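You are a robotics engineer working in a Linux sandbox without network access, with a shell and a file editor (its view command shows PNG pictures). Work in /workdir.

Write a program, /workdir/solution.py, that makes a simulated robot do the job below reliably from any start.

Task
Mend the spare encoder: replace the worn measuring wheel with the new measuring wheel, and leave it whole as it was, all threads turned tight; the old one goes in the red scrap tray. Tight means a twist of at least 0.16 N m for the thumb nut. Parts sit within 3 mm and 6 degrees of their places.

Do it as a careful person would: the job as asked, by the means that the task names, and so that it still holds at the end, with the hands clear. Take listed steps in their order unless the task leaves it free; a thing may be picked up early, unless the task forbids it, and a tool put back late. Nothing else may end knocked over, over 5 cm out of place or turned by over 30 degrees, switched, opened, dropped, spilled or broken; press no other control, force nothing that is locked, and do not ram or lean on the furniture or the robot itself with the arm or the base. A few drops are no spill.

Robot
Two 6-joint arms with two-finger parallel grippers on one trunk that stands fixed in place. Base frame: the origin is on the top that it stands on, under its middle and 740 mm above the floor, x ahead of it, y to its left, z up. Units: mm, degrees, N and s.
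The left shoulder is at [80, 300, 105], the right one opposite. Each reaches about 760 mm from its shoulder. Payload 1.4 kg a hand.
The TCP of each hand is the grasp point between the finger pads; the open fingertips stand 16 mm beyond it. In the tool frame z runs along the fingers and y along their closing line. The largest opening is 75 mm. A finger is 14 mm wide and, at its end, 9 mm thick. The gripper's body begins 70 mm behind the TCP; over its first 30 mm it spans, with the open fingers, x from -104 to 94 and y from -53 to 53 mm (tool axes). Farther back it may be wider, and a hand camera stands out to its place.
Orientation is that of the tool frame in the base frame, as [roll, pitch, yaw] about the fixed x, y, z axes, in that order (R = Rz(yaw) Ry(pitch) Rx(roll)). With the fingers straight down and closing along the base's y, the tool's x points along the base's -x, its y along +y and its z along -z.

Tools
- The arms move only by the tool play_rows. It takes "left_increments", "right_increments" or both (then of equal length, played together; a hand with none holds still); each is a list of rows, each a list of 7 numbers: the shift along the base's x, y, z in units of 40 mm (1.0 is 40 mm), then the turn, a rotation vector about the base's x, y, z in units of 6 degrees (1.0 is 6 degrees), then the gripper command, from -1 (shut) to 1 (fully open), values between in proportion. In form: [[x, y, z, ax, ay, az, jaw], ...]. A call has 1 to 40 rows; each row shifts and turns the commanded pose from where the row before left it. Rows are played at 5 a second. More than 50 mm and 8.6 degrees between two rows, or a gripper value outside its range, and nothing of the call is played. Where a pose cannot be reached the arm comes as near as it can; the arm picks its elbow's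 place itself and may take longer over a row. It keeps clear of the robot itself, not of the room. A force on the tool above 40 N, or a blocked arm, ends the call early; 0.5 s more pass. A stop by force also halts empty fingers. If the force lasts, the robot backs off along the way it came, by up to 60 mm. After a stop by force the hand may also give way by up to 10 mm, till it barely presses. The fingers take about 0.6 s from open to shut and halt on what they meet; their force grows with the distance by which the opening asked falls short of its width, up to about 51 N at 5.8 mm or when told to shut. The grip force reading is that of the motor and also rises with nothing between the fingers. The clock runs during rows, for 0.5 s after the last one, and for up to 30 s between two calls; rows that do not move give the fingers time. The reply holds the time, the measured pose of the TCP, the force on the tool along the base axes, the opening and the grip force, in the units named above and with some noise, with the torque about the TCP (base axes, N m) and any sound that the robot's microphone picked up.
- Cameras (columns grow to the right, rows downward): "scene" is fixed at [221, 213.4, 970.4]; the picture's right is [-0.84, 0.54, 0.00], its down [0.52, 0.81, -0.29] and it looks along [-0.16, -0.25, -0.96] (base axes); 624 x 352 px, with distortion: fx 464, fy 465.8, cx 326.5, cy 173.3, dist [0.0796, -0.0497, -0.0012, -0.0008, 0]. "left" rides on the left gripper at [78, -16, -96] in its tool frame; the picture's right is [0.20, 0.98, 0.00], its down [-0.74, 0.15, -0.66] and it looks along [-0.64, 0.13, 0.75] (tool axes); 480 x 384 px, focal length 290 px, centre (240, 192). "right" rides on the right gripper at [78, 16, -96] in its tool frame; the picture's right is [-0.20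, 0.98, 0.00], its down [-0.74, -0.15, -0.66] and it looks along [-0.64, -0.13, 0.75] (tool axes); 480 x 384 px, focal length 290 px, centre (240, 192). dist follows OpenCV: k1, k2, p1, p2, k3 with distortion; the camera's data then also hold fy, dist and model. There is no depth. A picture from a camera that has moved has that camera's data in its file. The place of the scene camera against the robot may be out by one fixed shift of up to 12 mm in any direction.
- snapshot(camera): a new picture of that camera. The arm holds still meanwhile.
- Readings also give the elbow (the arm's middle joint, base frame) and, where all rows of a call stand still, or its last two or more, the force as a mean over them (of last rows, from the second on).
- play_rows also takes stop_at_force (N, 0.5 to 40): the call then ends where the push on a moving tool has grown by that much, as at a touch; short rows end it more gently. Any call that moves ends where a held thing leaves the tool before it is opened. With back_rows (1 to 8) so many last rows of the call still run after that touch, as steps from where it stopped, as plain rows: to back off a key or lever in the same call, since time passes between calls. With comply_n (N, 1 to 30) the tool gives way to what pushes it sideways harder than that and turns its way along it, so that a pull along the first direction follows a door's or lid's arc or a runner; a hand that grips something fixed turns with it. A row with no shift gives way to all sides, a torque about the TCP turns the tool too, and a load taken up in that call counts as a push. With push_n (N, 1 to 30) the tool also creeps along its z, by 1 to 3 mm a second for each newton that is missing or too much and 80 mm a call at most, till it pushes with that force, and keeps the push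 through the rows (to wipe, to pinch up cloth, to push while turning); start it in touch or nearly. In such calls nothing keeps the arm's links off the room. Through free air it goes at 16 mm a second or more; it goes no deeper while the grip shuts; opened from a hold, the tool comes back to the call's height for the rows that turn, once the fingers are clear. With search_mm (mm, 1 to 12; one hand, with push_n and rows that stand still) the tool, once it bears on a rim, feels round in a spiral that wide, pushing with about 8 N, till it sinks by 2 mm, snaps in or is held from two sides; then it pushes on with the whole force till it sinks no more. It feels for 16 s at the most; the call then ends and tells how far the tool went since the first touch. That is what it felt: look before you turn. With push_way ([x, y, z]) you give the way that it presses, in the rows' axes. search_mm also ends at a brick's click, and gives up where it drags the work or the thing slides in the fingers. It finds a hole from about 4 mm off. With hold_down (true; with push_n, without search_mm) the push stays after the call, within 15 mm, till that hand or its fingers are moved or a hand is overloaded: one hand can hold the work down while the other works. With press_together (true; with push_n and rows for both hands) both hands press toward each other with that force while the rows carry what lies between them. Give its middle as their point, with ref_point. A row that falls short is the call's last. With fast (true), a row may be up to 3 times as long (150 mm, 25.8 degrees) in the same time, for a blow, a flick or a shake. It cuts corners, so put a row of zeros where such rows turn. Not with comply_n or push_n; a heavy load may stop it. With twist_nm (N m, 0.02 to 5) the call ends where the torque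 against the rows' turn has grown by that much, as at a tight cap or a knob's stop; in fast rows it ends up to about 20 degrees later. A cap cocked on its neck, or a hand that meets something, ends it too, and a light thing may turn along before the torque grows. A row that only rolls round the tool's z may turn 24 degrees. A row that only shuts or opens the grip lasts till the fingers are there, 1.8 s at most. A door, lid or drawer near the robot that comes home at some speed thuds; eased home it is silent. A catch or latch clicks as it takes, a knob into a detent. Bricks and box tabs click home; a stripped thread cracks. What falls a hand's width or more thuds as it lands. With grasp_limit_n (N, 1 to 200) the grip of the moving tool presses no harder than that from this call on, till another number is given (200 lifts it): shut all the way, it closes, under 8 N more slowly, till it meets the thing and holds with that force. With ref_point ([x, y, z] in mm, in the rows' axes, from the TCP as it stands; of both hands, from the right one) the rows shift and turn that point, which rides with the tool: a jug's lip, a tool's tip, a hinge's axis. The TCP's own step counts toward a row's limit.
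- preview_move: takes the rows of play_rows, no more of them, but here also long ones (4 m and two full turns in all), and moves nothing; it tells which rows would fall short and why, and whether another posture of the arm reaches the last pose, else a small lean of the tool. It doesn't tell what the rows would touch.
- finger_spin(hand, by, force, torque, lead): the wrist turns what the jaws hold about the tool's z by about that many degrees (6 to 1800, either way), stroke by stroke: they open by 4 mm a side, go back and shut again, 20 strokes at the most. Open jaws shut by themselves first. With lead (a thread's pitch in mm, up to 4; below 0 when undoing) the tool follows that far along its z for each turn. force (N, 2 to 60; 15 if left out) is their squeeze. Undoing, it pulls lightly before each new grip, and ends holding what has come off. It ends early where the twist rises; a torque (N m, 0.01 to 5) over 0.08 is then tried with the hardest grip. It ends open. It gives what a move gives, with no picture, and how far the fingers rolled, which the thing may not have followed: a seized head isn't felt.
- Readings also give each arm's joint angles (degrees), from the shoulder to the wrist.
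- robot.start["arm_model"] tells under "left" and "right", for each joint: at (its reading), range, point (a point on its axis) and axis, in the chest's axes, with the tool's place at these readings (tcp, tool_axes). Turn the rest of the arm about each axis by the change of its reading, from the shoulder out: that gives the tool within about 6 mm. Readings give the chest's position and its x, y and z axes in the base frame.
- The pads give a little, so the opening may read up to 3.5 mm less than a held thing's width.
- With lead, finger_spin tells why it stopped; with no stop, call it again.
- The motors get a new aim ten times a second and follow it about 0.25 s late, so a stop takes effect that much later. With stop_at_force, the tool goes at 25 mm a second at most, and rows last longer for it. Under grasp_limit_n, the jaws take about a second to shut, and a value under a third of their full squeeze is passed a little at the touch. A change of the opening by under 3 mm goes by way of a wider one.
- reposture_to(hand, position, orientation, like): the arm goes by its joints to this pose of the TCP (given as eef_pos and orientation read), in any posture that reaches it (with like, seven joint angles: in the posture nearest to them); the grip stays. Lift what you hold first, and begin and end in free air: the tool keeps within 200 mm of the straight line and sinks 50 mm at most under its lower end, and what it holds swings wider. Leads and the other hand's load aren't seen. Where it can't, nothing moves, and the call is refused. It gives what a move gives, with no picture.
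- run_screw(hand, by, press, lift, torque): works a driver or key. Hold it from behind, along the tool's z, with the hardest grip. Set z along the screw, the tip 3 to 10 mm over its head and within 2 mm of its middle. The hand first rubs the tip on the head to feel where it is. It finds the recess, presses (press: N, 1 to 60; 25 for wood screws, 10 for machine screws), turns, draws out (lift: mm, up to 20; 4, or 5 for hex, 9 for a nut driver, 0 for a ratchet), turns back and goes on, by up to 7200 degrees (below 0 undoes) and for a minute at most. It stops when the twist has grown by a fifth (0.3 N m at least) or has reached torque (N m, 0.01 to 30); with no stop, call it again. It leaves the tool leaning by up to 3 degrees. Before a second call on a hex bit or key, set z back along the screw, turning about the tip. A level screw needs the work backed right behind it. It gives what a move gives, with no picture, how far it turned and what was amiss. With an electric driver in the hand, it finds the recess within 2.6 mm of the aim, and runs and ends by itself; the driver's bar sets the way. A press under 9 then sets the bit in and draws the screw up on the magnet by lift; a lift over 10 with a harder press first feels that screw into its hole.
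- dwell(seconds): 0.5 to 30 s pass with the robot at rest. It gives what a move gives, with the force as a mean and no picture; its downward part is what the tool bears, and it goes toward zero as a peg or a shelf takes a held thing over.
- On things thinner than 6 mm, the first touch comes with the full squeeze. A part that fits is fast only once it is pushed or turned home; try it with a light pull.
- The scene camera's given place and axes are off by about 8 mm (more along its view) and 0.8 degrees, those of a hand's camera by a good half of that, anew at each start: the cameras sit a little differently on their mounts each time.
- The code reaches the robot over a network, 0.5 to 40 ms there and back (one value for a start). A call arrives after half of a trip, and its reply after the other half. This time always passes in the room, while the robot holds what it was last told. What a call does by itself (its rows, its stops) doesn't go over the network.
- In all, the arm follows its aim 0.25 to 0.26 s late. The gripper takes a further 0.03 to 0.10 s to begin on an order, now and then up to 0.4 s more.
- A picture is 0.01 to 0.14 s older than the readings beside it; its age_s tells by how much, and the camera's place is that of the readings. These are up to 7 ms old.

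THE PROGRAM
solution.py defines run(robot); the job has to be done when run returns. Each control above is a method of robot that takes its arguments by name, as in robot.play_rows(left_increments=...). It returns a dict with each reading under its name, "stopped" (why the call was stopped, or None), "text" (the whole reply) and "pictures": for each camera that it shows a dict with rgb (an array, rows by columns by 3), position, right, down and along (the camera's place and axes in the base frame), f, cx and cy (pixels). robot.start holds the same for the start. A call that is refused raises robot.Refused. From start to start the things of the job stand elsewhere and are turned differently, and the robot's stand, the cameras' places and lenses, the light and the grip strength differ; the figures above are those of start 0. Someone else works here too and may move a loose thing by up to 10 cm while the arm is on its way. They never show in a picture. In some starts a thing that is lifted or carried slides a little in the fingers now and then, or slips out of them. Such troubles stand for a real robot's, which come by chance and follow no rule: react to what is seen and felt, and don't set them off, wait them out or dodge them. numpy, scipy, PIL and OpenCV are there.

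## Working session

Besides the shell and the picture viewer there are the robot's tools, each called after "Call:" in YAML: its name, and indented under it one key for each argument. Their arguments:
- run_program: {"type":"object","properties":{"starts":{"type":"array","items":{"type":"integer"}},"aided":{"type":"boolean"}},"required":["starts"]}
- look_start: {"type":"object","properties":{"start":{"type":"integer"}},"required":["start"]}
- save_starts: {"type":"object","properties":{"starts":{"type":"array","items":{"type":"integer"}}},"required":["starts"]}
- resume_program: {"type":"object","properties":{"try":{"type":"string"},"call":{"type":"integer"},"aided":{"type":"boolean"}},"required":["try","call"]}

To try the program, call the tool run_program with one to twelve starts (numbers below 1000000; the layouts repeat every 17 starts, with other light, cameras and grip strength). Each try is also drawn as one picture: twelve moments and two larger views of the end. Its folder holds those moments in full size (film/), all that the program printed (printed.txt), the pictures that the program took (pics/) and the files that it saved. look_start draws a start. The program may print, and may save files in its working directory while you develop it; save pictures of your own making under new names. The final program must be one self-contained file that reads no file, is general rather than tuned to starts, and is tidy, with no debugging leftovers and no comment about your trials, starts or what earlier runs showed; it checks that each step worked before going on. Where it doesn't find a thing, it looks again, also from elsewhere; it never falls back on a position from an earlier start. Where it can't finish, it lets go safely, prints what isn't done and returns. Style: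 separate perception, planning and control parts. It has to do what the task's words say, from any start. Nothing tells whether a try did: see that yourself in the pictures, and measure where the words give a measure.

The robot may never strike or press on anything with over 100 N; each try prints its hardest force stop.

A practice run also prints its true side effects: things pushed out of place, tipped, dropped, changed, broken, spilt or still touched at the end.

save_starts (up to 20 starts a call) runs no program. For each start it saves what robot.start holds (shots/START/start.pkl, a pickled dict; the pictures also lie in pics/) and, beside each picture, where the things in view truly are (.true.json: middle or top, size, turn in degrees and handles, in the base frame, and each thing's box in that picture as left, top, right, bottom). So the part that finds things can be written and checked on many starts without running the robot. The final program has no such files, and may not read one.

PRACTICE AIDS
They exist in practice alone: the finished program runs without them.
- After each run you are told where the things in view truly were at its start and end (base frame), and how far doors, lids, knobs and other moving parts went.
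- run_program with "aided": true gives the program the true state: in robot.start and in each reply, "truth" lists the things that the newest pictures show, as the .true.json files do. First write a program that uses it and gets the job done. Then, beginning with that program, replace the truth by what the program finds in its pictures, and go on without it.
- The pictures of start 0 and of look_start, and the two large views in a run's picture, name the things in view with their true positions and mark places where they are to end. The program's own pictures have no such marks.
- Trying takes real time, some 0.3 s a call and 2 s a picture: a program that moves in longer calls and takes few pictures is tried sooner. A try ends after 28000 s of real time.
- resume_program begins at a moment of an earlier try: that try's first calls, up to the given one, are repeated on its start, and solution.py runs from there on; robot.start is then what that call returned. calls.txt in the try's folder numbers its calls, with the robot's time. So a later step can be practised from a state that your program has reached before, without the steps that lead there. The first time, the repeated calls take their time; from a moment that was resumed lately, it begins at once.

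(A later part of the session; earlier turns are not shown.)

Call:
run_program:
  starts: [432,433,434,435,436,437,438,439,440,441,442,443]

```text
start 432: the program ran to its end; ended at 1064 s after 1385 calls; force stops 0; side effects: none; picture: runs/063_start432/film.png
truly, at the start (base frame, mm): new measuring wheel middle [32.0, 167.0, 12.0], turned -81.0 degrees; clamp washer middle [130.0, 30.0, 95.0], turned -90.0 degrees; thumb nut middle [130.0, 30.0, 111.0], turned -90.0 degrees; worn measuring wheel middle [130.0, 30.0, 78.0], turned -90.0 degrees; red scrap tray top [203.0, -133.0, 4.0], turned -91.0 degrees; scrap tray middle [203.0, -133.0, 14.0], turned -91.0 degrees
truly, at the end (base frame, mm): new measuring wheel middle [130.0, 30.0, 78.0], turned -150.0 degrees; clamp washer middle [130.0, 31.0, 95.0], turned -102.0 degrees; thumb nut middle [130.0, 30.0, 111.0], turned 25.0 degrees; worn measuring wheel middle [206.0, -132.0, 16.0], turned -101.0 degrees; red scrap tray top [203.0, -133.0, 4.0], turned -91.0 degrees; scrap tray middle [203.0, -133.0, 14.0], turned -91.0 degrees
Setback: the fingers did not get down to the new wheel.
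Setback: the fingers did not get down to the new wheel.
Setback: the new wheel had first to be drawn out of a corner.
Setback: the new wheel had first to be drawn out of a corner.
Done: the new wheel is on, the thumb nut is tight and the worn wheel is in the tray.

start 433: the program ran to its end; ended at 646 s after 422 calls; force stops 0; side effects: none; picture: runs/063_start433/film.png
truly, at the start (base frame, mm): new measuring wheel middle [25.0, 147.0, 12.0], turned -57.0 degrees; thumb nut middle [130.0, 30.0, 111.0], turned -90.0 degrees; worn measuring wheel middle [130.0, 30.0, 78.0], turned -90.0 degrees; red scrap tray top [245.0, -125.0, 4.0], turned -105.0 degrees; scrap tray middle [245.0, -125.0, 14.0], turned -105.0 degrees
truly, at the end (base frame, mm): new measuring wheel middle [130.0, 30.0, 78.0], turned 89.0 degrees; clamp washer middle [131.0, 30.0, 95.0], turned -84.0 degrees; thumb nut middle [130.0, 30.0, 111.0], turned 8.0 degrees; worn measuring wheel middle [246.0, -131.0, 16.0], turned -107.0 degrees; red scrap tray top [245.0, -125.0, 4.0], turned -105.0 degrees; scrap tray middle [245.0, -125.0, 14.0], turned -105.0 degrees
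Setback: the washer slipped out of the fingers.
Setback: the washer is not where it was.
Done: the new wheel is on, the thumb nut is tight and the worn wheel is in the tray.

start 434: the program ran to its end; ended at 769 s after 1186 calls; force stops 0; side effects: none; picture: runs/063_start434/film.png
truly, at the start (base frame, mm): new measuring wheel middle [191.0, 211.0, 12.0], turned -37.0 degrees; clamp washer middle [130.0, 30.0, 95.0], turned -90.0 degrees; thumb nut middle [130.0, 30.0, 111.0], turned -90.0 degrees; worn measuring wheel middle [130.0, 30.0, 78.0], turned -90.0 degrees; red scrap tray top [222.0, -174.0, 4.0], turned -104.0 degrees; scrap tray middle [222.0, -174.0, 14.0], turned -104.0 degrees
truly, at the end (base frame, mm): new measuring wheel middle [124.0, 278.0, 12.0], turned -39.0 degrees; clamp washer middle [267.0, 20.0, 5.0], turned -78.0 degrees; thumb nut middle [240.0, 113.0, 11.0], turned -5.0 degrees; worn measuring wheel middle [225.0, -177.0, 16.0], turned -114.0 degrees; red scrap tray top [222.0, -174.0, 4.0], turned -104.0 degrees; scrap tray middle [222.0, -174.0, 14.0], turned -104.0 degrees
Setback: the new wheel is not where it was.
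Setback: the new wheel had first to be drawn out of a corner.
Setback: the new wheel is not where it was.
Setback: the left arm did not get through (stopped in row 10 (left hand): the arm was blocked (arm near the robot's body); the commanded pose is now the measured one).
Setback: what looks like the new wheel lies out of reach.
Setback: the new wheel is not where it was.
Setback: the new wheel is not where it was.
Setback: what looks like the new wheel lies out of reach.
Setback: the new wheel is not where it was.
Setback: the new wheel is not where it was.
Setback: the new wheel is not where it was.
Setback: the new wheel is nowhere to be seen.
Stopped: it failed 12 times.  Not done: fit the new wheel; refit the washer; tighten the thumb nut

start 435: the program ran to its end; ended at 709 s after 391 calls; force stops 0; side effects: none; picture: runs/063_start435/film.png
truly, at the start (base frame, mm): new measuring wheel middle [165.0, 234.0, 12.0], turned -79.0 degrees; clamp washer middle [130.0, 30.0, 95.0], turned -90.0 degrees; thumb nut middle [130.0, 30.0, 111.0], turned -90.0 degrees; worn measuring wheel middle [130.0, 30.0, 78.0], turned -90.0 degrees; red scrap tray top [239.0, -118.0, 4.0], turned -91.0 degrees; scrap tray middle [239.0, -118.0, 14.0], turned -91.0 degrees
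truly, at the end (base frame, mm): new measuring wheel middle [130.0, 30.0, 78.0], turned -32.0 degrees; clamp washer middle [130.0, 30.0, 95.0], turned -98.0 degrees; thumb nut middle [130.0, 30.0, 111.0], turned 3.0 degrees; worn measuring wheel middle [248.0, -116.0, 16.0], turned -103.0 degrees; red scrap tray top [239.0, -118.0, 4.0], turned -91.0 degrees; scrap tray middle [239.0, -118.0, 14.0], turned -91.0 degrees
Done: the new wheel is on, the thumb nut is tight and the worn wheel is in the tray.

start 436: the program ran to its end; ended at 713 s after 397 calls; force stops 0; side effects: none; picture: runs/063_start436/film.png
truly, at the start (base frame, mm): new measuring wheel middle [217.0, 192.0, 12.0], turned -105.0 degrees; thumb nut middle [130.0, 30.0, 111.0], turned -90.0 degrees; worn measuring wheel middle [130.0, 30.0, 78.0], turned -90.0 degrees; red scrap tray top [222.0, -135.0, 4.0], turned -84.0 degrees; scrap tray middle [222.0, -135.0, 14.0], turned -84.0 degrees
truly, at the end (base frame, mm): new measuring wheel middle [130.0, 30.0, 78.0], turned -90.0 degrees; clamp washer middle [129.0, 30.0, 95.0], turned -99.0 degrees; thumb nut middle [130.0, 30.0, 111.0], turned 18.0 degrees; worn measuring wheel middle [226.0, -135.0, 16.0], turned -164.0 degrees; red scrap tray top [222.0, -135.0, 4.0], turned -84.0 degrees; scrap tray middle [222.0, -135.0, 14.0], turned -84.0 degrees
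Setback: the worn wheel slipped out of the fingers.
Done: the new wheel is on, the thumb nut is tight and the worn wheel is in the tray.

start 437: the program ran to its end; ended at 747 s after 401 calls; force stops 0; side effects: none; picture: runs/063_start437/film.png
truly, at the start (base frame, mm): new measuring wheel middle [38.0, 120.0, 12.0], turned -104.0 degrees; thumb nut middle [130.0, 30.0, 111.0], turned -90.0 degrees; worn measuring wheel middle [130.0, 30.0, 78.0], turned -90.0 degrees; red scrap tray top [198.0, -120.0, 4.0], turned -71.0 degrees; scrap tray middle [198.0, -120.0, 14.0], turned -71.0 degrees
truly, at the end (base frame, mm): new measuring wheel middle [130.0, 30.0, 78.0], turned 30.0 degrees; clamp washer middle [130.0, 30.0, 95.0], turned -101.0 degrees; thumb nut middle [130.0, 30.0, 111.0], turned 24.0 degrees; worn measuring wheel middle [204.0, -119.0, 16.0], turned -98.0 degrees; red scrap tray top [198.0, -120.0, 4.0], turned -71.0 degrees; scrap tray middle [198.0, -120.0, 14.0], turned -71.0 degrees
Setback: the new wheel is not where it was.
Done: the new wheel is on, the thumb nut is tight and the worn wheel is in the tray.

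start 438: the program ran to its end; ended at 738 s after 418 calls; force stops 0; side effects: none; picture: runs/063_start438/film.png
truly, at the start (base frame, mm): new measuring wheel middle [14.0, 150.0, 12.0], turned -34.0 degrees; thumb nut middle [130.0, 30.0, 111.0], turned -90.0 degrees; worn measuring wheel middle [130.0, 30.0, 78.0], turned -90.0 degrees; red scrap tray top [229.0, -109.0, 4.0], turned -109.0 degrees; scrap tray middle [229.0, -109.0, 14.0], turned -109.0 degrees
truly, at the end (base frame, mm): new measuring wheel middle [130.0, 30.0, 78.0], turned 27.0 degrees; clamp washer middle [130.0, 29.0, 95.0], turned -99.0 degrees; thumb nut middle [130.0, 30.0, 111.0], turned -4.0 degrees; worn measuring wheel middle [230.0, -107.0, 16.0], turned -102.0 degrees; red scrap tray top [229.0, -109.0, 4.0], turned -109.0 degrees; scrap tray middle [229.0, -109.0, 14.0], turned -109.0 degrees
Done: the new wheel is on, the thumb nut is tight and the worn wheel is in the tray.

start 439: the program ran to its end; ended at 680 s after 393 calls; force stops 0; side effects: none; picture: runs/063_start439/film.png
truly, at the start (base frame, mm): new measuring wheel middle [12.0, 148.0, 12.0], turned -97.0 degrees; thumb nut middle [130.0, 30.0, 111.0], turned -90.0 degrees; worn measuring wheel middle [130.0, 30.0, 78.0], turned -90.0 degrees; red scrap tray top [172.0, -127.0, 4.0], turned -69.0 degrees; scrap tray middle [172.0, -127.0, 14.0], turned -69.0 degrees
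truly, at the end (base frame, mm): new measuring wheel middle [130.0, 30.0, 78.0], turned 28.0 degrees; clamp washer middle [130.0, 31.0, 95.0], turned -97.0 degrees; thumb nut middle [130.0, 30.0, 111.0], turned 27.0 degrees; worn measuring wheel middle [175.0, -125.0, 16.0], turned -93.0 degrees; red scrap tray top [172.0, -127.0, 4.0], turned -69.0 degrees; scrap tray middle [172.0, -127.0, 14.0], turned -69.0 degrees
Done: the new wheel is on, the thumb nut is tight and the worn wheel is in the tray.

start 440: the program ran to its end; ended at 672 s after 388 calls; force stops 0; side effects: none; picture: runs/063_start440/film.png
truly, at the start (base frame, mm): new measuring wheel middle [101.0, 147.0, 12.0], turned -67.0 degrees; thumb nut middle [130.0, 30.0, 111.0], turned -90.0 degrees; worn measuring wheel middle [130.0, 30.0, 78.0], turned -90.0 degrees; red scrap tray top [219.0, -177.0, 4.0], turned -58.0 degrees; scrap tray middle [219.0, -177.0, 14.0], turned -58.0 degrees
truly, at the end (base frame, mm): new measuring wheel middle [130.0, 30.0, 78.0], turned 31.0 degrees; clamp washer middle [130.0, 31.0, 95.0], turned -98.0 degrees; thumb nut middle [130.0, 30.0, 111.0], turned 26.0 degrees; worn measuring wheel middle [226.0, -177.0, 16.0], turned -112.0 degrees; red scrap tray top [219.0, -177.0, 4.0], turned -58.0 degrees; scrap tray middle [219.0, -177.0, 14.0], turned -58.0 degrees
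Done: the new wheel is on, the thumb nut is tight and the worn wheel is in the tray.

start 441: the program ran to its end; ended at 725 s after 521 calls; force stops 0; side effects: none; picture: runs/063_start441/film.png
truly, at the start (base frame, mm): new measuring wheel middle [45.0, 153.0, 12.0], turned -36.0 degrees; thumb nut middle [130.0, 30.0, 111.0], turned -90.0 degrees; worn measuring wheel middle [130.0, 30.0, 78.0], turned -90.0 degrees; red scrap tray top [167.0, -160.0, 4.0], turned -97.0 degrees; scrap tray middle [167.0, -160.0, 14.0], turned -97.0 degrees
truly, at the end (base frame, mm): new measuring wheel middle [130.0, 30.0, 78.0], turned 26.0 degrees; clamp washer middle [130.0, 29.0, 95.0], turned -97.0 degrees; thumb nut middle [130.0, 30.0, 111.0], turned 28.0 degrees; worn measuring wheel middle [178.0, -169.0, 16.0], turned -143.0 degrees; red scrap tray top [167.0, -160.0, 4.0], turned -97.0 degrees; scrap tray middle [167.0, -160.0, 14.0], turned -97.0 degrees
Done: the new wheel is on, the thumb nut is tight and the worn wheel is in the tray.

start 442: the program ran to its end; ended at 649 s after 387 calls; force stops 0; side effects: none; picture: runs/063_start442/film.png
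truly, at the start (base frame, mm): new measuring wheel middle [151.0, 184.0, 12.0], turned -57.0 degrees; clamp washer middle [130.0, 30.0, 95.0], turned -90.0 degrees; thumb nut middle [130.0, 30.0, 111.0], turned -90.0 degrees; worn measuring wheel middle [130.0, 30.0, 78.0], turned -90.0 degrees; red scrap tray top [245.0, -165.0, 4.0], turned -91.0 degrees; scrap tray middle [245.0, -165.0, 14.0], turned -91.0 degrees
truly, at the end (base frame, mm): new measuring wheel middle [130.0, 30.0, 78.0], turned -30.0 degrees; clamp washer middle [129.0, 30.0, 95.0], turned -100.0 degrees; thumb nut middle [130.0, 30.0, 111.0], turned 26.0 degrees; worn measuring wheel middle [245.0, -168.0, 16.0], turned -112.0 degrees; red scrap tray top [245.0, -165.0, 4.0], turned -91.0 degrees; scrap tray middle [245.0, -165.0, 14.0], turned -91.0 degrees
Done: the new wheel is on, the thumb nut is tight and the worn wheel is in the tray.

start 443: the program ran to its end; ended at 673 s after 401 calls; force stops 0; side effects: none; picture: runs/063_start443/film.png
truly, at the start (base frame, mm): new measuring wheel middle [198.0, 184.0, 12.0], turned -65.0 degrees; thumb nut middle [130.0, 30.0, 111.0], turned -90.0 degrees; worn measuring wheel middle [130.0, 30.0, 78.0], turned -90.0 degrees; red scrap tray top [190.0, -190.0, 4.0], turned -103.0 degrees; scrap tray middle [190.0, -190.0, 14.0], turned -103.0 degrees
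truly, at the end (base frame, mm): new measuring wheel middle [130.0, 30.0, 78.0], turned -29.0 degrees; clamp washer middle [130.0, 30.0, 95.0], turned -98.0 degrees; thumb nut middle [130.0, 30.0, 111.0], turned 26.0 degrees; worn measuring wheel middle [196.0, -199.0, 16.0], turned -154.0 degrees; red scrap tray top [190.0, -190.0, 4.0], turned -103.0 degrees; scrap tray middle [190.0, -190.0, 14.0], turned -103.0 degrees
Done: the new wheel is on, the thumb nut is tight and the worn wheel is in the tray.
```

Call:
run_program:
  starts: [444,445,446,447,448,449,450,451,452,453,454,455]

```text
start 444: the program ran to its end; ended at 651 s after 390 calls; force stops 0; side effects: none; picture: runs/064_start444/film.png
truly, at the start (base frame, mm): new measuring wheel middle [172.0, 182.0, 12.0], turned -63.0 degrees; thumb nut middle [130.0, 30.0, 111.0], turned -90.0 degrees; worn measuring wheel middle [130.0, 30.0, 78.0], turned -90.0 degrees; red scrap tray top [228.0, -104.0, 4.0], turned -117.0 degrees; scrap tray middle [228.0, -104.0, 14.0], turned -117.0 degrees
truly, at the end (base frame, mm): new measuring wheel middle [130.0, 30.0, 78.0], turned -32.0 degrees; clamp washer middle [130.0, 30.0, 95.0], turned -100.0 degrees; thumb nut middle [130.0, 30.0, 111.0], turned 12.0 degrees; worn measuring wheel middle [230.0, -99.0, 16.0], turned -98.0 degrees; red scrap tray top [228.0, -104.0, 4.0], turned -117.0 degrees; scrap tray middle [228.0, -104.0, 14.0], turned -117.0 degrees
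Done: the new wheel is on, the thumb nut is tight and the worn wheel is in the tray.

start 445: the program ran to its end; ended at 770 s after 487 calls; force stops 0; side effects: none; picture: runs/064_start445/film.png
truly, at the start (base frame, mm): new measuring wheel middle [-1.0, 140.0, 12.0], turned -55.0 degrees; thumb nut middle [130.0, 30.0, 111.0], turned -90.0 degrees; worn measuring wheel middle [130.0, 30.0, 78.0], turned -90.0 degrees; red scrap tray top [108.0, -138.0, 4.0], turned -98.0 degrees; scrap tray middle [108.0, -138.0, 14.0], turned -98.0 degrees
truly, at the end (base frame, mm): new measuring wheel middle [130.0, 30.0, 78.0], turned 89.0 degrees; clamp washer middle [130.0, 30.0, 95.0], turned -97.0 degrees; thumb nut middle [130.0, 30.0, 111.0], turned 14.0 degrees; worn measuring wheel middle [101.0, -144.0, 16.0], turned -35.0 degrees; red scrap tray top [108.0, -139.0, 4.0], turned -98.0 degrees; scrap tray middle [108.0, -139.0, 14.0], turned -98.0 degrees
Setback: the worn wheel slipped out of the fingers.
Setback: the tray's place stays uncertain.
Done: the new wheel is on, the thumb nut is tight and the worn wheel is in the tray.

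start 446: the program ran to its end; ended at 735 s after 410 calls; force stops 0; side effects: none; picture: runs/064_start446/film.png
truly, at the start (base frame, mm): new measuring wheel middle [203.0, 171.0, 12.0], turned -40.0 degrees; clamp washer middle [130.0, 30.0, 95.0], turned -90.0 degrees; thumb nut middle [130.0, 30.0, 111.0], turned -90.0 degrees; worn measuring wheel middle [130.0, 30.0, 78.0], turned -90.0 degrees; red scrap tray top [207.0, -195.0, 4.0], turned -101.0 degrees; scrap tray middle [207.0, -195.0, 14.0], turned -101.0 degrees
truly, at the end (base frame, mm): new measuring wheel middle [130.0, 30.0, 78.0], turned -90.0 degrees; clamp washer middle [130.0, 29.0, 95.0], turned -103.0 degrees; thumb nut middle [130.0, 30.0, 111.0], turned 12.0 degrees; worn measuring wheel middle [210.0, -200.0, 16.0], turned -143.0 degrees; red scrap tray top [207.0, -195.0, 4.0], turned -101.0 degrees; scrap tray middle [207.0, -195.0, 14.0], turned -101.0 degrees
Setback: the washer is not where it was.
Done: the new wheel is on, the thumb nut is tight and the worn wheel is in the tray.

start 447: the program ran to its end; ended at 667 s after 396 calls; force stops 0; side effects: none; picture: runs/064_start447/film.png
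truly, at the start (base frame, mm): new measuring wheel middle [142.0, 167.0, 12.0], turned -43.0 degrees; thumb nut middle [130.0, 30.0, 111.0], turned -90.0 degrees; worn measuring wheel middle [130.0, 30.0, 78.0], turned -90.0 degrees; red scrap tray top [239.0, -124.0, 4.0], turned -70.0 degrees; scrap tray middle [239.0, -124.0, 14.0], turned -70.0 degrees
truly, at the end (base frame, mm): new measuring wheel middle [130.0, 30.0, 78.0], turned 30.0 degrees; clamp washer middle [130.0, 31.0, 95.0], turned -127.0 degrees; thumb nut middle [130.0, 30.0, 111.0], turned 28.0 degrees; worn measuring wheel middle [244.0, -122.0, 16.0], turned -105.0 degrees; red scrap tray top [239.0, -124.0, 4.0], turned -70.0 degrees; scrap tray middle [239.0, -124.0, 14.0], turned -70.0 degrees
Setback: the washer is not where it was.
Done: the new wheel is on, the thumb nut is tight and the worn wheel is in the tray.

start 448: the program ran to its end; ended at 765 s after 448 calls; force stops 0; side effects: none; picture: runs/064_start448/film.png
truly, at the start (base frame, mm): new measuring wheel middle [122.0, 191.0, 12.0], turned -83.0 degrees; thumb nut middle [130.0, 30.0, 111.0], turned -90.0 degrees; worn measuring wheel middle [130.0, 30.0, 78.0], turned -90.0 degrees; red scrap tray top [222.0, -146.0, 4.0], turned -88.0 degrees; scrap tray middle [222.0, -146.0, 14.0], turned -88.0 degrees
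truly, at the end (base frame, mm): new measuring wheel middle [130.0, 30.0, 78.0], turned -149.0 degrees; clamp washer middle [130.0, 30.0, 95.0], turned -98.0 degrees; thumb nut middle [130.0, 30.0, 111.0], turned 69.0 degrees; worn measuring wheel middle [224.0, -147.0, 16.0], turned -106.0 degrees; red scrap tray top [222.0, -146.0, 4.0], turned -88.0 degrees; scrap tray middle [222.0, -146.0, 14.0], turned -88.0 degrees
Setback: the thumb nut is not where it was.
Done: the new wheel is on, the thumb nut is tight and the worn wheel is in the tray.

start 449: the program ran to its end; ended at 766 s after 460 calls; force stops 0; side effects: none; picture: runs/064_start449/film.png
truly, at the start (base frame, mm): new measuring wheel middle [32.0, 167.0, 12.0], turned -81.0 degrees; thumb nut middle [130.0, 30.0, 111.0], turned -90.0 degrees; worn measuring wheel middle [130.0, 30.0, 78.0], turned -90.0 degrees; red scrap tray top [203.0, -133.0, 4.0], turned -91.0 degrees; scrap tray middle [203.0, -133.0, 14.0], turned -91.0 degrees
truly, at the end (base frame, mm): new measuring wheel middle [130.0, 30.0, 78.0], turned -90.0 degrees; clamp washer middle [130.0, 31.0, 95.0], turned -98.0 degrees; thumb nut middle [130.0, 30.0, 111.0], turned 28.0 degrees; worn measuring wheel middle [204.0, -134.0, 16.0], turned -100.0 degrees; red scrap tray top [203.0, -133.0, 4.0], turned -91.0 degrees; scrap tray middle [203.0, -133.0, 14.0], turned -91.0 degrees
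Setback: the fingers did not get down to the new wheel.
Setback: the new wheel has slid in the fingers.
Done: the new wheel is on, the thumb nut is tight and the worn wheel is in the tray.

start 450: the program ran to its end; ended at 688 s after 410 calls; force stops 0; side effects: none; picture: runs/064_start450/film.png
truly, at the start (base frame, mm): new measuring wheel middle [25.0, 147.0, 12.0], turned -57.0 degrees; clamp washer middle [130.0, 30.0, 95.0], turned -90.0 degrees; thumb nut middle [130.0, 30.0, 111.0], turned -90.0 degrees; worn measuring wheel middle [130.0, 30.0, 78.0], turned -90.0 degrees; red scrap tray top [245.0, -125.0, 4.0], turned -105.0 degrees; scrap tray middle [245.0, -125.0, 14.0], turned -105.0 degrees
truly, at the end (base frame, mm): new measuring wheel middle [130.0, 30.0, 78.0], turned 91.0 degrees; clamp washer middle [130.0, 31.0, 95.0], turned -105.0 degrees; thumb nut middle [130.0, 30.0, 111.0], turned 23.0 degrees; worn measuring wheel middle [246.0, -133.0, 16.0], turned -106.0 degrees; red scrap tray top [245.0, -125.0, 4.0], turned -105.0 degrees; scrap tray middle [245.0, -125.0, 14.0], turned -105.0 degrees
Setback: the left arm did not get through (out of reach).
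Done: the new wheel is on, the thumb nut is tight and the worn wheel is in the tray.

start 451: the program ran to its end; ended at 674 s after 396 calls; force stops 0; side effects: none; picture: runs/064_start451/film.png
truly, at the start (base frame, mm): new measuring wheel middle [191.0, 211.0, 12.0], turned -37.0 degrees; thumb nut middle [130.0, 30.0, 111.0], turned -90.0 degrees; worn measuring wheel middle [130.0, 30.0, 78.0], turned -90.0 degrees; red scrap tray top [222.0, -174.0, 4.0], turned -104.0 degrees; scrap tray middle [222.0, -174.0, 14.0], turned -104.0 degrees
truly, at the end (base frame, mm): new measuring wheel middle [130.0, 30.0, 78.0], turned 30.0 degrees; clamp washer middle [131.0, 30.0, 95.0], turned -98.0 degrees; thumb nut middle [130.0, 30.0, 111.0], turned 26.0 degrees; worn measuring wheel middle [223.0, -176.0, 16.0], turned -112.0 degrees; red scrap tray top [222.0, -174.0, 4.0], turned -104.0 degrees; scrap tray middle [222.0, -174.0, 14.0], turned -104.0 degrees
Done: the new wheel is on, the thumb nut is tight and the worn wheel is in the tray.

start 452: the program ran to its end; ended at 658 s after 394 calls; force stops 0; side effects: none; picture: runs/064_start452/film.png
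truly, at the start (base frame, mm): new measuring wheel middle [165.0, 234.0, 12.0], turned -79.0 degrees; thumb nut middle [130.0, 30.0, 111.0], turned -90.0 degrees; worn measuring wheel middle [130.0, 30.0, 78.0], turned -90.0 degrees; red scrap tray top [239.0, -118.0, 4.0], turned -91.0 degrees; scrap tray middle [239.0, -118.0, 14.0], turned -91.0 degrees
truly, at the end (base frame, mm): new measuring wheel middle [130.0, 30.0, 78.0], turned -30.0 degrees; clamp washer middle [130.0, 30.0, 95.0], turned -101.0 degrees; thumb nut middle [130.0, 30.0, 111.0], turned 8.0 degrees; worn measuring wheel middle [240.0, -119.0, 16.0], turned -105.0 degrees; red scrap tray top [239.0, -118.0, 4.0], turned -91.0 degrees; scrap tray middle [239.0, -118.0, 14.0], turned -91.0 degrees
Done: the new wheel is on, the thumb nut is tight and the worn wheel is in the tray.

start 453: the program ran to its end; ended at 608 s after 390 calls; force stops 0; side effects: none; picture: runs/064_start453/film.png
truly, at the start (base frame, mm): new measuring wheel middle [217.0, 192.0, 12.0], turned -105.0 degrees; thumb nut middle [130.0, 30.0, 111.0], turned -90.0 degrees; worn measuring wheel middle [130.0, 30.0, 78.0], turned -90.0 degrees; red scrap tray top [222.0, -135.0, 4.0], turned -84.0 degrees; scrap tray middle [222.0, -135.0, 14.0], turned -84.0 degrees
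truly, at the end (base frame, mm): new measuring wheel middle [130.0, 30.0, 78.0], turned -149.0 degrees; clamp washer middle [130.0, 30.0, 95.0], turned -97.0 degrees; thumb nut middle [130.0, 30.0, 111.0], turned 27.0 degrees; worn measuring wheel middle [227.0, -136.0, 16.0], turned -104.0 degrees; red scrap tray top [222.0, -134.0, 4.0], turned -84.0 degrees; scrap tray middle [222.0, -134.0, 14.0], turned -84.0 degrees
Done: the new wheel is on, the thumb nut is tight and the worn wheel is in the tray.

start 454: the program ran to its end; ended at 656 s after 427 calls; force stops 0; side effects: none; picture: runs/064_start454/film.png
truly, at the start (base frame, mm): new measuring wheel middle [38.0, 120.0, 12.0], turned -104.0 degrees; clamp washer middle [130.0, 30.0, 95.0], turned -90.0 degrees; thumb nut middle [130.0, 30.0, 111.0], turned -90.0 degrees; worn measuring wheel middle [130.0, 30.0, 78.0], turned -90.0 degrees; red scrap tray top [198.0, -120.0, 4.0], turned -71.0 degrees; scrap tray middle [198.0, -120.0, 14.0], turned -71.0 degrees
truly, at the end (base frame, mm): new measuring wheel middle [130.0, 30.0, 78.0], turned 30.0 degrees; clamp washer middle [129.0, 30.0, 95.0], turned -100.0 degrees; thumb nut middle [130.0, 30.0, 111.0], turned 23.0 degrees; worn measuring wheel middle [206.0, -118.0, 16.0], turned -98.0 degrees; red scrap tray top [198.0, -120.0, 4.0], turned -71.0 degrees; scrap tray middle [198.0, -120.0, 14.0], turned -71.0 degrees
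Done: the new wheel is on, the thumb nut is tight and the worn wheel is in the tray.

start 455: the program ran to its end; ended at 711 s after 477 calls; force stops 0; side effects: none; picture: runs/064_start455/film.png
truly, at the start (base frame, mm): new measuring wheel middle [14.0, 150.0, 12.0], turned -34.0 degrees; clamp washer middle [130.0, 30.0, 95.0], turned -90.0 degrees; thumb nut middle [130.0, 30.0, 111.0], turned -90.0 degrees; worn measuring wheel middle [130.0, 30.0, 78.0], turned -90.0 degrees; red scrap tray top [229.0, -109.0, 4.0], turned -109.0 degrees; scrap tray middle [229.0, -109.0, 14.0], turned -109.0 degrees
truly, at the end (base frame, mm): new measuring wheel middle [130.0, 30.0, 78.0], turned 30.0 degrees; clamp washer middle [130.0, 30.0, 95.0], turned -99.0 degrees; thumb nut middle [130.0, 30.0, 111.0], turned 19.0 degrees; worn measuring wheel middle [232.0, -105.0, 16.0], turned -102.0 degrees; red scrap tray top [229.0, -109.0, 4.0], turned -109.0 degrees; scrap tray middle [229.0, -109.0, 14.0], turned -109.0 degrees
Done: the new wheel is on, the thumb nut is tight and the worn wheel is in the tray.
```

```bash
cd /workdir && grep -v "^[0-9]* preview\|_steer" runs/063_start434/trace.txt | sed -n '/## table worn/,$p' | cut -c1-230 | head -130
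```

```text
## table worn wheel [ 218.6 -163.3   -1.5] 1 70 1.0 48
## spot scrap tray [ 227.1 -156.4    0. ] 0.54
203 travel<travel<go_to_rest<use<reach_for_loose<tak t367.9 r d[  76.5 -118.    55.2   -3.9    8.3  -36.1] p[298.8, -284.3, 131.1] o[177.3, 3.3, -179.4] F[-2.6, -0.1, -1.9] Mz0.04 w38.4 g0.1 
## hover left [178.1 227.8  29.9] heading -60 lean 8 rank 0
205 travel<travel<hover<reach_for_loose<take_from_ta t371.7 l d[-117.8  -84.7  -47.7   -5.8   -0.9  -95.8] p[191.7, 213.1, 75.0] o[177.8, 8.0, 85.8] F[2.1, -1.3, 2.7] Mz0.09 w39.5 g0.0 
206 look<sight_on_table<take_from_table<take<fit<per left 
## table new wheel [153.5 246.4  -0.9] 0 121 0.05 4
## spot new wheel None 0.2
## Setback: the new wheel is not where it was.
208 travel<travel<go<visit_encoder<locate<persist t375.1 l d[ -58.8 -181.1   80.1   -5.2   -0.5   34.6] p[129.3, 33.2, 153.8] o[178.3, 13.2, 119.3] F[0.8, 4.0, -3.0] Mz-0.05 w39.5 g0.2 
209 look<sight_encoder<visit_encoder<locate<persist left 
## fix [-13.2  18.5  -3.2   0.3   1.1  -0.2] 0.95 83
## spindle new wheel [ 0.1 -0.5  3.8  0.1  3.   0. ] 0.2 17
211 travel<travel<go_to_rest<wide_views<search<locat t381.8 l d[176.3 264.4 -32.6   1.4  12.   61.3] p[303.7, 294.7, 119.6] o[177.6, 0.8, -179.1] F[-4.3, -2.2, -2.1] Mz0.01 w39.5 g0.1 
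212 scene_view<wide_views<search<locate<persist scene 
## spot new wheel [116.5 291.4   0. ] 0.86
## hover left [135.6 283.9 116.4] heading 0 lean -10 rank 0
214 travel<travel<hover<study<reach_for_loose<take_f t384.6 l d[-160.3  -28.6  -11.2    3.5    9.1  -21.2] p[150.1, 266.1, 110.4] o[177.3, -8.3, 159.7] F[3.4, 0.8, 0.5] Mz0.0 w74.9 g0.0 
215 look<study<reach_for_loose<take_from_table<take< left 
## spot new wheel [117.7 296.4   0. ] 0.52
222 travel<travel<go_to_rest<hover<study<reach_for_l t387.4 l d[160.3  28.6  11.2  -3.1  -8.7  21.2] p[304.9, 295.0, 119.4] o[177.7, 0.5, -179.6] F[-4.0, -1.4, -2.0] Mz0.03 w74.9 g0.1 
## lying new wheel [(21, 19, 164), (21, 19, 158), (17, 10, 55), (16, 11, 67), (10, 37, -165), (8, 152, -178), (8, 158, -106)] [109.3 299.4  -5.9] [np.float64(0.7)]
## hover left [137.3 290.3 116.4] heading 0 lean -10 rank 0
257 travel<travel<hover<study<pull_clear<reach_for_l t394.6 l d[-158.6  -22.2  -11.2    1.1    9.2  -17. ] p[150.5, 275.3, 110.3] o[177.3, -8.2, 164.3] F[2.7, 0.6, 1.5] Mz0.0 w74.9 g0.0 
258 look<study<pull_clear<reach_for_loose<take_from_ left 
## spot new wheel [119.2 294.9   0. ] 0.36
265 travel<travel<go_to_rest<hover<study<pull_clear< t397.4 l d[158.6  22.2  11.2  -2.6  -8.9  17. ] p[304.8, 296.4, 120.4] o[177.8, 0.5, -179.9] F[-4.4, -0.4, -2.8] Mz-0.01 w74.9 g0.1 
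## lying new wheel [(25, 2, -5), (19, 17, 140), (19, 20, 173), (12, 96, -94), (9, 92, 108), (9, 87, 90), (8, 149, -117)] [110.4 299.4   4.1] [np.float64(0.77)]
## hover left [138.2 293.8  34.4] heading -43 lean -11 rank 21
443 travel<travel<hover<pull_clear<reach_for_loose<t t408.4 l d[-157.7  -18.7  -53.2  -18.6   10.2  -59.8] p[152.8, 275.5, 67.5] o[-162.4, -9.6, 122.3] F[2.7, 0.5, 0.7] Mz0.07 w3.1 g0.0 
444 look<sight_on_table<pull_clear<reach_for_loose<t left 
## table new wheel [112.4 299.9  -1.4] 2 -67 0.89 71
## hooked [-0.4  0.1 -3.6 -0.1 -0.   0.2] 8.7 [ 1.  -0.3  0. ]
453 drag<pull_clear<reach_for_loose<take_from_table< t414.3 l d[ 5.8 -1.6  3.4 -0.  -0.   0. ] p[151.6, 277.3, 35.3] o[-159.8, -11.8, 118.5] F[-3.5, 0.5, 5.2] Mz0.08 w2.9 g0.2 
455 drag<pull_clear<reach_for_loose<take_from_table< t415.0 l d[ 5.8 -1.6 -0.4 -0.  -0.   0. ] p[157.4, 274.8, 30.1] o[-160.1, -11.5, 118.5] F[-1.7, 0.5, 1.6] Mz0.02 w3.0 g0.0 
457 drag<pull_clear<reach_for_loose<take_from_table< t415.8 l d[ 5.8 -1.6 -2.  -0.  -0.   0. ] p[164.5, 272.7, 27.6] o[-160.4, -11.2, 118.7] F[-3.0, -0.1, -0.7] Mz0.07 w3.0 g0.1 
459 drag<pull_clear<reach_for_loose<take_from_table< t416.5 l d[ 5.8 -1.6 -2.  -0.  -0.   0. ] p[171.6, 270.8, 24.8] o[-160.6, -11.0, 118.7] F[-2.8, -1.7, -0.2] Mz0.07 w3.0 g0.1 
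461 drag<pull_clear<reach_for_loose<take_from_table< t417.2 l d[ 5.8 -1.6 -2.  -0.  -0.   0. ] p[177.4, 268.7, 22.3] o[-160.6, -11.0, 118.7] F[-3.2, 0.1, -0.5] Mz0.04 w3.0 g0.0 
463 drag<pull_clear<reach_for_loose<take_from_table< t418.0 l d[ 5.8 -1.6 -2.  -0.  -0.   0. ] p[181.9, 267.8, 21.0] o[-160.4, -11.2, 118.7] F[-5.9, -0.6, 0.9] Mz0.08 w3.0 g0.1 
465 drag<pull_clear<reach_for_loose<take_from_table< t418.7 l d[ 5.8 -1.6 -2.  -0.  -0.   0. ] p[184.6, 266.6, 20.8] o[-159.8, -11.8, 118.6] F[-5.1, 0.5, 1.2] Mz0.05 w2.9 g0.0 
467 drag<pull_clear<reach_for_loose<take_from_table< t419.4 l d[ 5.8 -1.6 -2.  -0.  -0.   0. ] p[185.4, 266.7, 20.9] o[-159.0, -12.7, 118.4] F[-4.7, -0.3, 1.6] Mz-0.06 w3.1 g0.1 
469 drag<pull_clear<reach_for_loose<take_from_table< t420.2 l d[ 5.8 -1.6 -2.  -0.  -0.   0. ] p[186.6, 266.1, 20.8] o[-158.2, -13.6, 118.3] F[-5.0, 0.8, 0.9] Mz-0.01 w3.1 g0.1 
471 drag<pull_clear<reach_for_loose<take_from_table< t420.9 l d[ 5.8 -1.6 -2.  -0.  -0.   0. ] p[190.2, 265.4, 20.8] o[-157.8, -14.1, 118.2] F[-5.5, 1.3, 1.9] Mz0.04 w3.1 g0.0 
472 drag<pull_clear<reach_for_loose<take_from_table< t421.6 l d[-21.4   5.7   0.    0.    0.    0. ] p[188.3, 265.9, 20.6] o[-160.4, -11.3, 118.8] F[4.5, -1.9, 8.3] Mz-0.02 w3.1 g0.1 
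## Setback: the new wheel had first to be drawn out of a corner.
473 rise<withdraw<free_hand<persist t423.6 l d[ 0.   0.  52.6  0.   0.   0. ] p[187.7, 266.4, 61.7] o[-160.6, -11.1, 118.8] F[-0.4, 0.6, -2.2] Mz0.06 w3.0 g0.0 
474 rise<withdraw<free_hand<persist t424.3 l d[0.  0.  3.5 0.  0.  0. ] p[187.8, 266.3, 64.3] o[-160.6, -11.1, 118.8] F[0.3, -0.7, -1.7] Mz0.02 w3.0 g0.0 
476 travel<travel<go_to_rest<persist t427.9 l d[118.9  28.9  54.1   6.5 -22.2  61.9] p[307.6, 293.1, 120.1] o[178.6, 1.1, -178.1] F[-4.5, -1.2, -3.4] Mz-0.03 w3.0 g0.1 
## hover left [146.3 289.8 116.8] heading 0 lean 0 rank 0
478 travel<travel<hover<study<reach_for_loose<take_f t430.1 l d[-149.6  -22.7  -10.8    0.7   -0.8  -16. ] p[161.4, 270.8, 111.1] o[178.0, 2.3, 167.1] F[3.0, 0.7, 0.6] Mz0.08 w74.5 g0.0 
479 look<study<reach_for_loose<take_from_table<take< left 
## spot new wheel None 0.02
## hover left [156.3 271.9 115. ] heading -38 lean -10 rank 0
481 travel<travel<hover<study<reach_for_loose<take_f t433.0 l d[ 10.  -17.9  -1.8   5.3   9.4 -44.7] p[166.9, 255.3, 106.6] o[177.7, -8.7, 122.3] F[-2.4, 1.9, -1.8] Mz0.09 w74.5 g0.1 
482 look<study<reach_for_loose<take_from_table<take< left 
## spot new wheel [113.8 302.2   0. ] 0.62
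## lying new wheel [(4, 96, -32), (4, 93, -12), (1, 95, -29), (1, 98, 19), (-1, 32, 42), (-1, 85, -12), (-1, 43, -78)] [115.5 290.6   1.6] [np.float64(0.42)]
## spot new wheel [113.8 302.2   0. ] 0.62
## Setback: the new wheel is not where it was.
484 travel<travel<go_to_rest<persist t439.9 l d[139.6  40.6  12.6  -7.5  -6.5  60.8] p[307.1, 295.0, 120.9] o[178.1, 1.5, -178.2] F[-3.5, -0.4, -1.6] Mz-0.07 w74.5 g0.0 
## hover left [133.7 297.6 116.4] heading 0 lean -10 rank 0
486 travel<travel<hover<study<reach_for_loose<take_f t442.3 l d[-162.2  -14.9  -11.2    2.4    9.1  -13.1] p[150.9, 279.2, 110.7] o[177.0, -7.5, 169.7] F[2.3, 1.1, 1.3] Mz0.04 w74.5 g0.0 
487 look<study<reach_for_loose<take_from_table<take< left 
## spot new wheel None 0.32
494 travel<travel<go_to_rest<hover<study<reach_for_l t445.1 l d[162.2  14.9  11.2  -1.9  -9.   13.1] p[307.6, 293.5, 119.4] o[178.0, 0.9, -177.8] F[-4.3, -0.4, -2.0] Mz0.01 w74.5 g0.1 
## lying new wheel [(13, 16, 144), (13, 15, 79), (8, 136, -48), (8, 132, 96), (7, 89, 104), (7, 92, -30), (7, 147, 110)] [105.9 300.9  -5.2] [np.float64(0.67)]
## hover left [133.7 297.6 116.4] heading 0 lean -10 rank 0
525 travel<travel<hover<study<pull_clear<reach_for_l t451.5 l d[-162.2  -14.9  -11.2    0.8    9.1  -13.1] p[149.2, 281.4, 111.4] o[177.3, -7.2, 170.0] F[2.9, 0.6, 1.0] Mz0.01 w74.5 g0.1 
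526 look<study<pull_clear<reach_for_loose<take_from_ left 
## spot new wheel None 0.19
533 travel<travel<go_to_rest<hover<study<pull_clear< t454.3 l d[162.2  14.9  11.2  -1.9  -9.   13.1] p[307.0, 295.0, 121.4] o[177.9, 1.1, -177.5] F[-2.4, -0.3, -1.8] Mz0.04 w74.5 g0.1 
## lying new wheel [(12, 92, -21), (12, 95, -24), (12, 14, 122), (10, 89, 103), (6, 53, -89), (6, 45, -78), (6, 58, 130)] [111.9 296.6  -2. ] [np.float64(0.6)]
## hover left [114.7 296.4  78.9] heading 14 lean -10 rank 2
542 travel<travel<hover<pull_clear<reach_for_loose<t t459.3 l d[-181.2  -16.1   -8.7    0.2    8.9   -3.4] p[148.5, 276.7, 112.6] o[177.5, -7.4, 179.6] F[-1.5, 0.7, -1.7] Mz-0.02 w2.8 g0.0 left hand out of reach, approached as far
## Setback: the left arm did not get through (stopped in row 10 (left hand): the arm was blocked (arm near the robot's body); the commanded pose is now the measured one).
544 travel<travel<go_to_rest<persist t461.7 l d[160.6  17.3  18.2  -2.1  -7.1   0.9] p[310.7, 293.9, 132.7] o[179.2, 0.5, -179.4] F[-4.5, -1.7, -2.2] Mz0.06 w2.8 g0.0 stops so far: 1
## hover left [133.7 297.6 116.4] heading 0 lean -10 rank 0
546 travel<travel<hover<study<reach_for_loose<take_f t464.1 l d[-162.2  -14.9  -11.2    2.3    8.9  -13.2] p[153.5, 278.5, 119.9] o[179.2, -8.5, 167.9] F[2.6, 0.0, 0.0] Mz0.09 w74.9 g0.0 stops so far: 1
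547 look<study<reach_for_loose<take_from_table<take< left 
## spot new wheel [114.  298.9   0. ] 0.48
554 travel<travel<go_to_rest<hover<study<reach_for_l t467.0 l d[162.2  14.9  11.2  -2.   -8.9  13.2] p[310.8, 292.9, 130.5] o[179.3, 0.1, 179.9] F[-3.6, -0.2, -2.4] Mz-0.05 w74.9 g0.0 stops so far: 1
## lying new wheel [(19, 21, -175), (17, 11, 53), (12, 28, -159), (9, 128, 46), (9, 156, -96), (9, 9, 68), (8, 157, -107)] [104.6 301.1  -2.9] [np.float64(0.66)]
## hover left [133.7 293.3 116.4] heading 0 lean -10 rank 0
586 travel<travel<hover<study<pull_clear<reach_for_l t473.9 l d[-162.2  -19.2  -11.2    2.6    8.8  -16. ] p[151.6, 273.4, 120.8] o[179.2, -8.2, 164.8] F[3.3, 1.1, 2.1] Mz-0.03 w74.9 g0.0 stops so far: 1
587 look<study<pull_clear<reach_for_loose<take_from_ left 
## spot new wheel [114.9 298.2   0. ] 0.47
594 travel<travel<go_to_rest<hover<study<pull_clear< t476.7 l d[162.2  19.2  11.2  -2.4  -8.8  16. ] p[308.2, 292.8, 131.1] o[179.4, 0.0, 179.9] F[-2.6, -1.7, -1.5] Mz-0.01 w74.9 g0.0 stops so far: 1
## lying new wheel [(20, 10, 71), (18, 16, 140), (16, 10, 45), (16, 19, 172), (10, 154, -12), (8, 154, 69), (8, 89, 103)] [107.2 302.1   0.9] [np.float64(0.65)]
## Setback: what looks like the new wheel lies out of reach.
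670 travel<travel<go<visit_encoder<locate<persist t485.9 l d[-176.6 -265.8   32.4   -2.9  -11.3  -91.1] p[136.6, 27.6, 162.4] o[178.6, 13.0, 89.9] F[-1.4, 3.8, -2.1] Mz0.07 w1.3 g0.0 stops so far: 1
671 look<sight_encoder<visit_encoder<locate<persist left 
## fix [-12.9  18.   -3.7   0.3   1.   -0.1] 0.92 80
## spindle new wheel [-0.1  0.7 -2.4  0.1  1.8  0. ] 0.2 17
673 travel<travel<go_to_rest<wide_views<search<locat t492.2 l d[176.3 266.3 -31.9   2.2  12.4  91. ] p[311.2, 292.6, 130.4] o[179.6, 0.4, 179.7] F[-4.7, -1.2, -2.7] Mz-0.08 w1.3 g0.0 stops so far: 1
674 scene_view<wide_views<search<locate<persist scene 
## spot new wheel [109.3 278.7   0. ] 0.64
## hover left [126.5 267.4 116.4] heading 0 lean -10 rank 0
676 travel<travel<hover<study<reach_for_loose<take_f t495.1 l d[-169.4  -45.1  -11.2    4.9    7.9  -33.3] p[144.7, 246.7, 119.8] o[179.5, -8.4, 147.8] F[2.0, 0.2, 0.7] Mz0.06 w75.1 g0.1 stops so far: 1
677 look<study<reach_for_loose<take_from_table<take< left 
## spot new wheel [125. 280.   0.] 0.37
## hover left [144.5 286.5 116.4] heading 37 lean -10 rank 0
679 travel<travel<hover<study<reach_for_loose<take_f t498.3 l d[18.  19.1  0.  -0.8 -0.2 51.7] p[161.7, 268.0, 120.5] o[179.5, -8.4, -162.1] F[1.0, -1.2, 0.2] Mz-0.1 w75.1 g0.0 stops so far: 1
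680 look<study<reach_for_loose<take_from_table<take< left 
## spot new wheel [ 99. 285.   0.] 0.4
## lying new wheel [(48, 2, -24), (28, 17, 168), (28, 17, 161), (27, 11, 62), (19, 28, -77), (18, 161, 172), (18, 34, -167)] [111.  301.1  -0.8] [np.float64(0.88)]
## lying new wheel [(125, 2, -22), (106, 1, -17), (105, 2, -15), (105, 1, -23), (60, 9, -60), (48, 17, -151), (27, 148, 42)] [107.5 300.6  -3.7] [np.float64(0.85)]
682 travel<travel<go_to_rest<use<reach_for_loose<tak t504.6 l d[151.4  26.   11.2   2.1  -8.4 -18.4] p[306.9, 291.3, 131.2] o[-179.8, 0.0, -179.5] F[-4.4, -0.3, -2.0] Mz0.08 w39.8 g0.1 stops so far: 1
## hover right [152.6 213.4  98.4] heading 34 lean 22 rank 11
695 travel<travel<hover<study<reach_for_loose<take_f t511.9 r d[-144.3  492.1  -25.7   20.4   -2.9  112.4] p[158.3, 206.4, 101.1] o[-179.6, 26.7, -67.7] F[1.7, 6.3, 1.9] Mz-0.01 w74.7 g0.1 stops so far: 1
696 look<study<reach_for_loose<take_from_table<take< right 
## spot new wheel [129. 313.   0.] 0.51
725 travel<travel<go_to_rest<hover<study<reach_for_l t519.3 r d[ 144.3 -492.1   25.7  -19.5    2.9 -112.3] p[303.6, -285.5, 130.2] o[177.3, 3.4, -178.9] F[3.8, 1.3, 0.9] Mz0.05 w74.7 g0.0 stops so far: 1
## hover left [129.  313.  118.2] heading 0 lean 0 rank 0
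754 travel<travel<hover<study<pull_clear<reach_for_l t523.1 l d[-166.9    0.5   -9.4    0.5   -0.9   -3. ] p[147.4, 294.3, 121.6] o[179.5, 1.5, 177.6] F[1.5, -1.0, 2.6] Mz0.06 w75.0 g0.0 stops so far: 1
755 look<study<pull_clear<reach_for_loose<take_from_ left 
## spot new wheel None 0.03
## hover left [142.8 297.8 116.4] heading -36 lean -10 rank 0
761 travel<travel<hover<study<pull_clear<reach_for_l t526.0 l d[ 13.8 -15.2  -1.8   5.7   8.9 -44.8] p[156.7, 278.8, 119.0] o[179.2, -9.3, 133.0] F[-0.9, 2.6, -0.6] Mz-0.03 w75.0 g0.0 stops so far: 1
762 look<study<pull_clear<reach_for_loose<take_from_ left 
## spot new wheel None 0.26
## lying new wheel [(0, 0, 0), (0, 180, 0), (0, 90, -90), (0, 90, -75), (0, 90, -60), (0, 90, -45), (0, 90, -30)] [129. 313.   0.] [np.float64(0.0)]
## spot new wheel None 0.26
## Setback: the new wheel is not where it was.
764 travel<travel<go_to_rest<persist t530.6 l d[153.1  14.7  11.2  -6.2  -7.3  47.9] p[308.2, 293.9, 131.1] o[179.3, 0.0, 179.7] F[0.1, -1.1, -0.1] Mz-0.01 w75.0 g0.0 stops so far: 1
766 travel<travel<go<visit_encoder<locate<persist t534.4 l d[-176.6 -265.8   32.4   -2.7  -11.8  -76.1] p[135.3, 29.0, 165.1] o[179.4, 13.6, 104.9] F[0.1, 3.8, -2.3] Mz0.04 w75.0 g0.1 stops so far: 1
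767 look<sight_encoder<visit_encoder<locate<persist left 
## fix [-13.   17.7  -3.6   0.2   0.9  -0.1] 0.95 75
## spindle new wheel [-0.3  0.5 -3.4  0.7  2.2 -0. ] 0.26 22
769 travel<travel<go_to_rest<wide_views<search<locat t540.8 l d[176.7 266.2 -32.5   2.1  13.3  76. ] p[309.5, 295.4, 132.2] o[179.4, 0.4, 180.0] F[-3.7, -0.5, -1.9] Mz-0.03 w75.0 g0.0 stops so far: 1
770 scene_view<wide_views<search<locate<persist scene 
```

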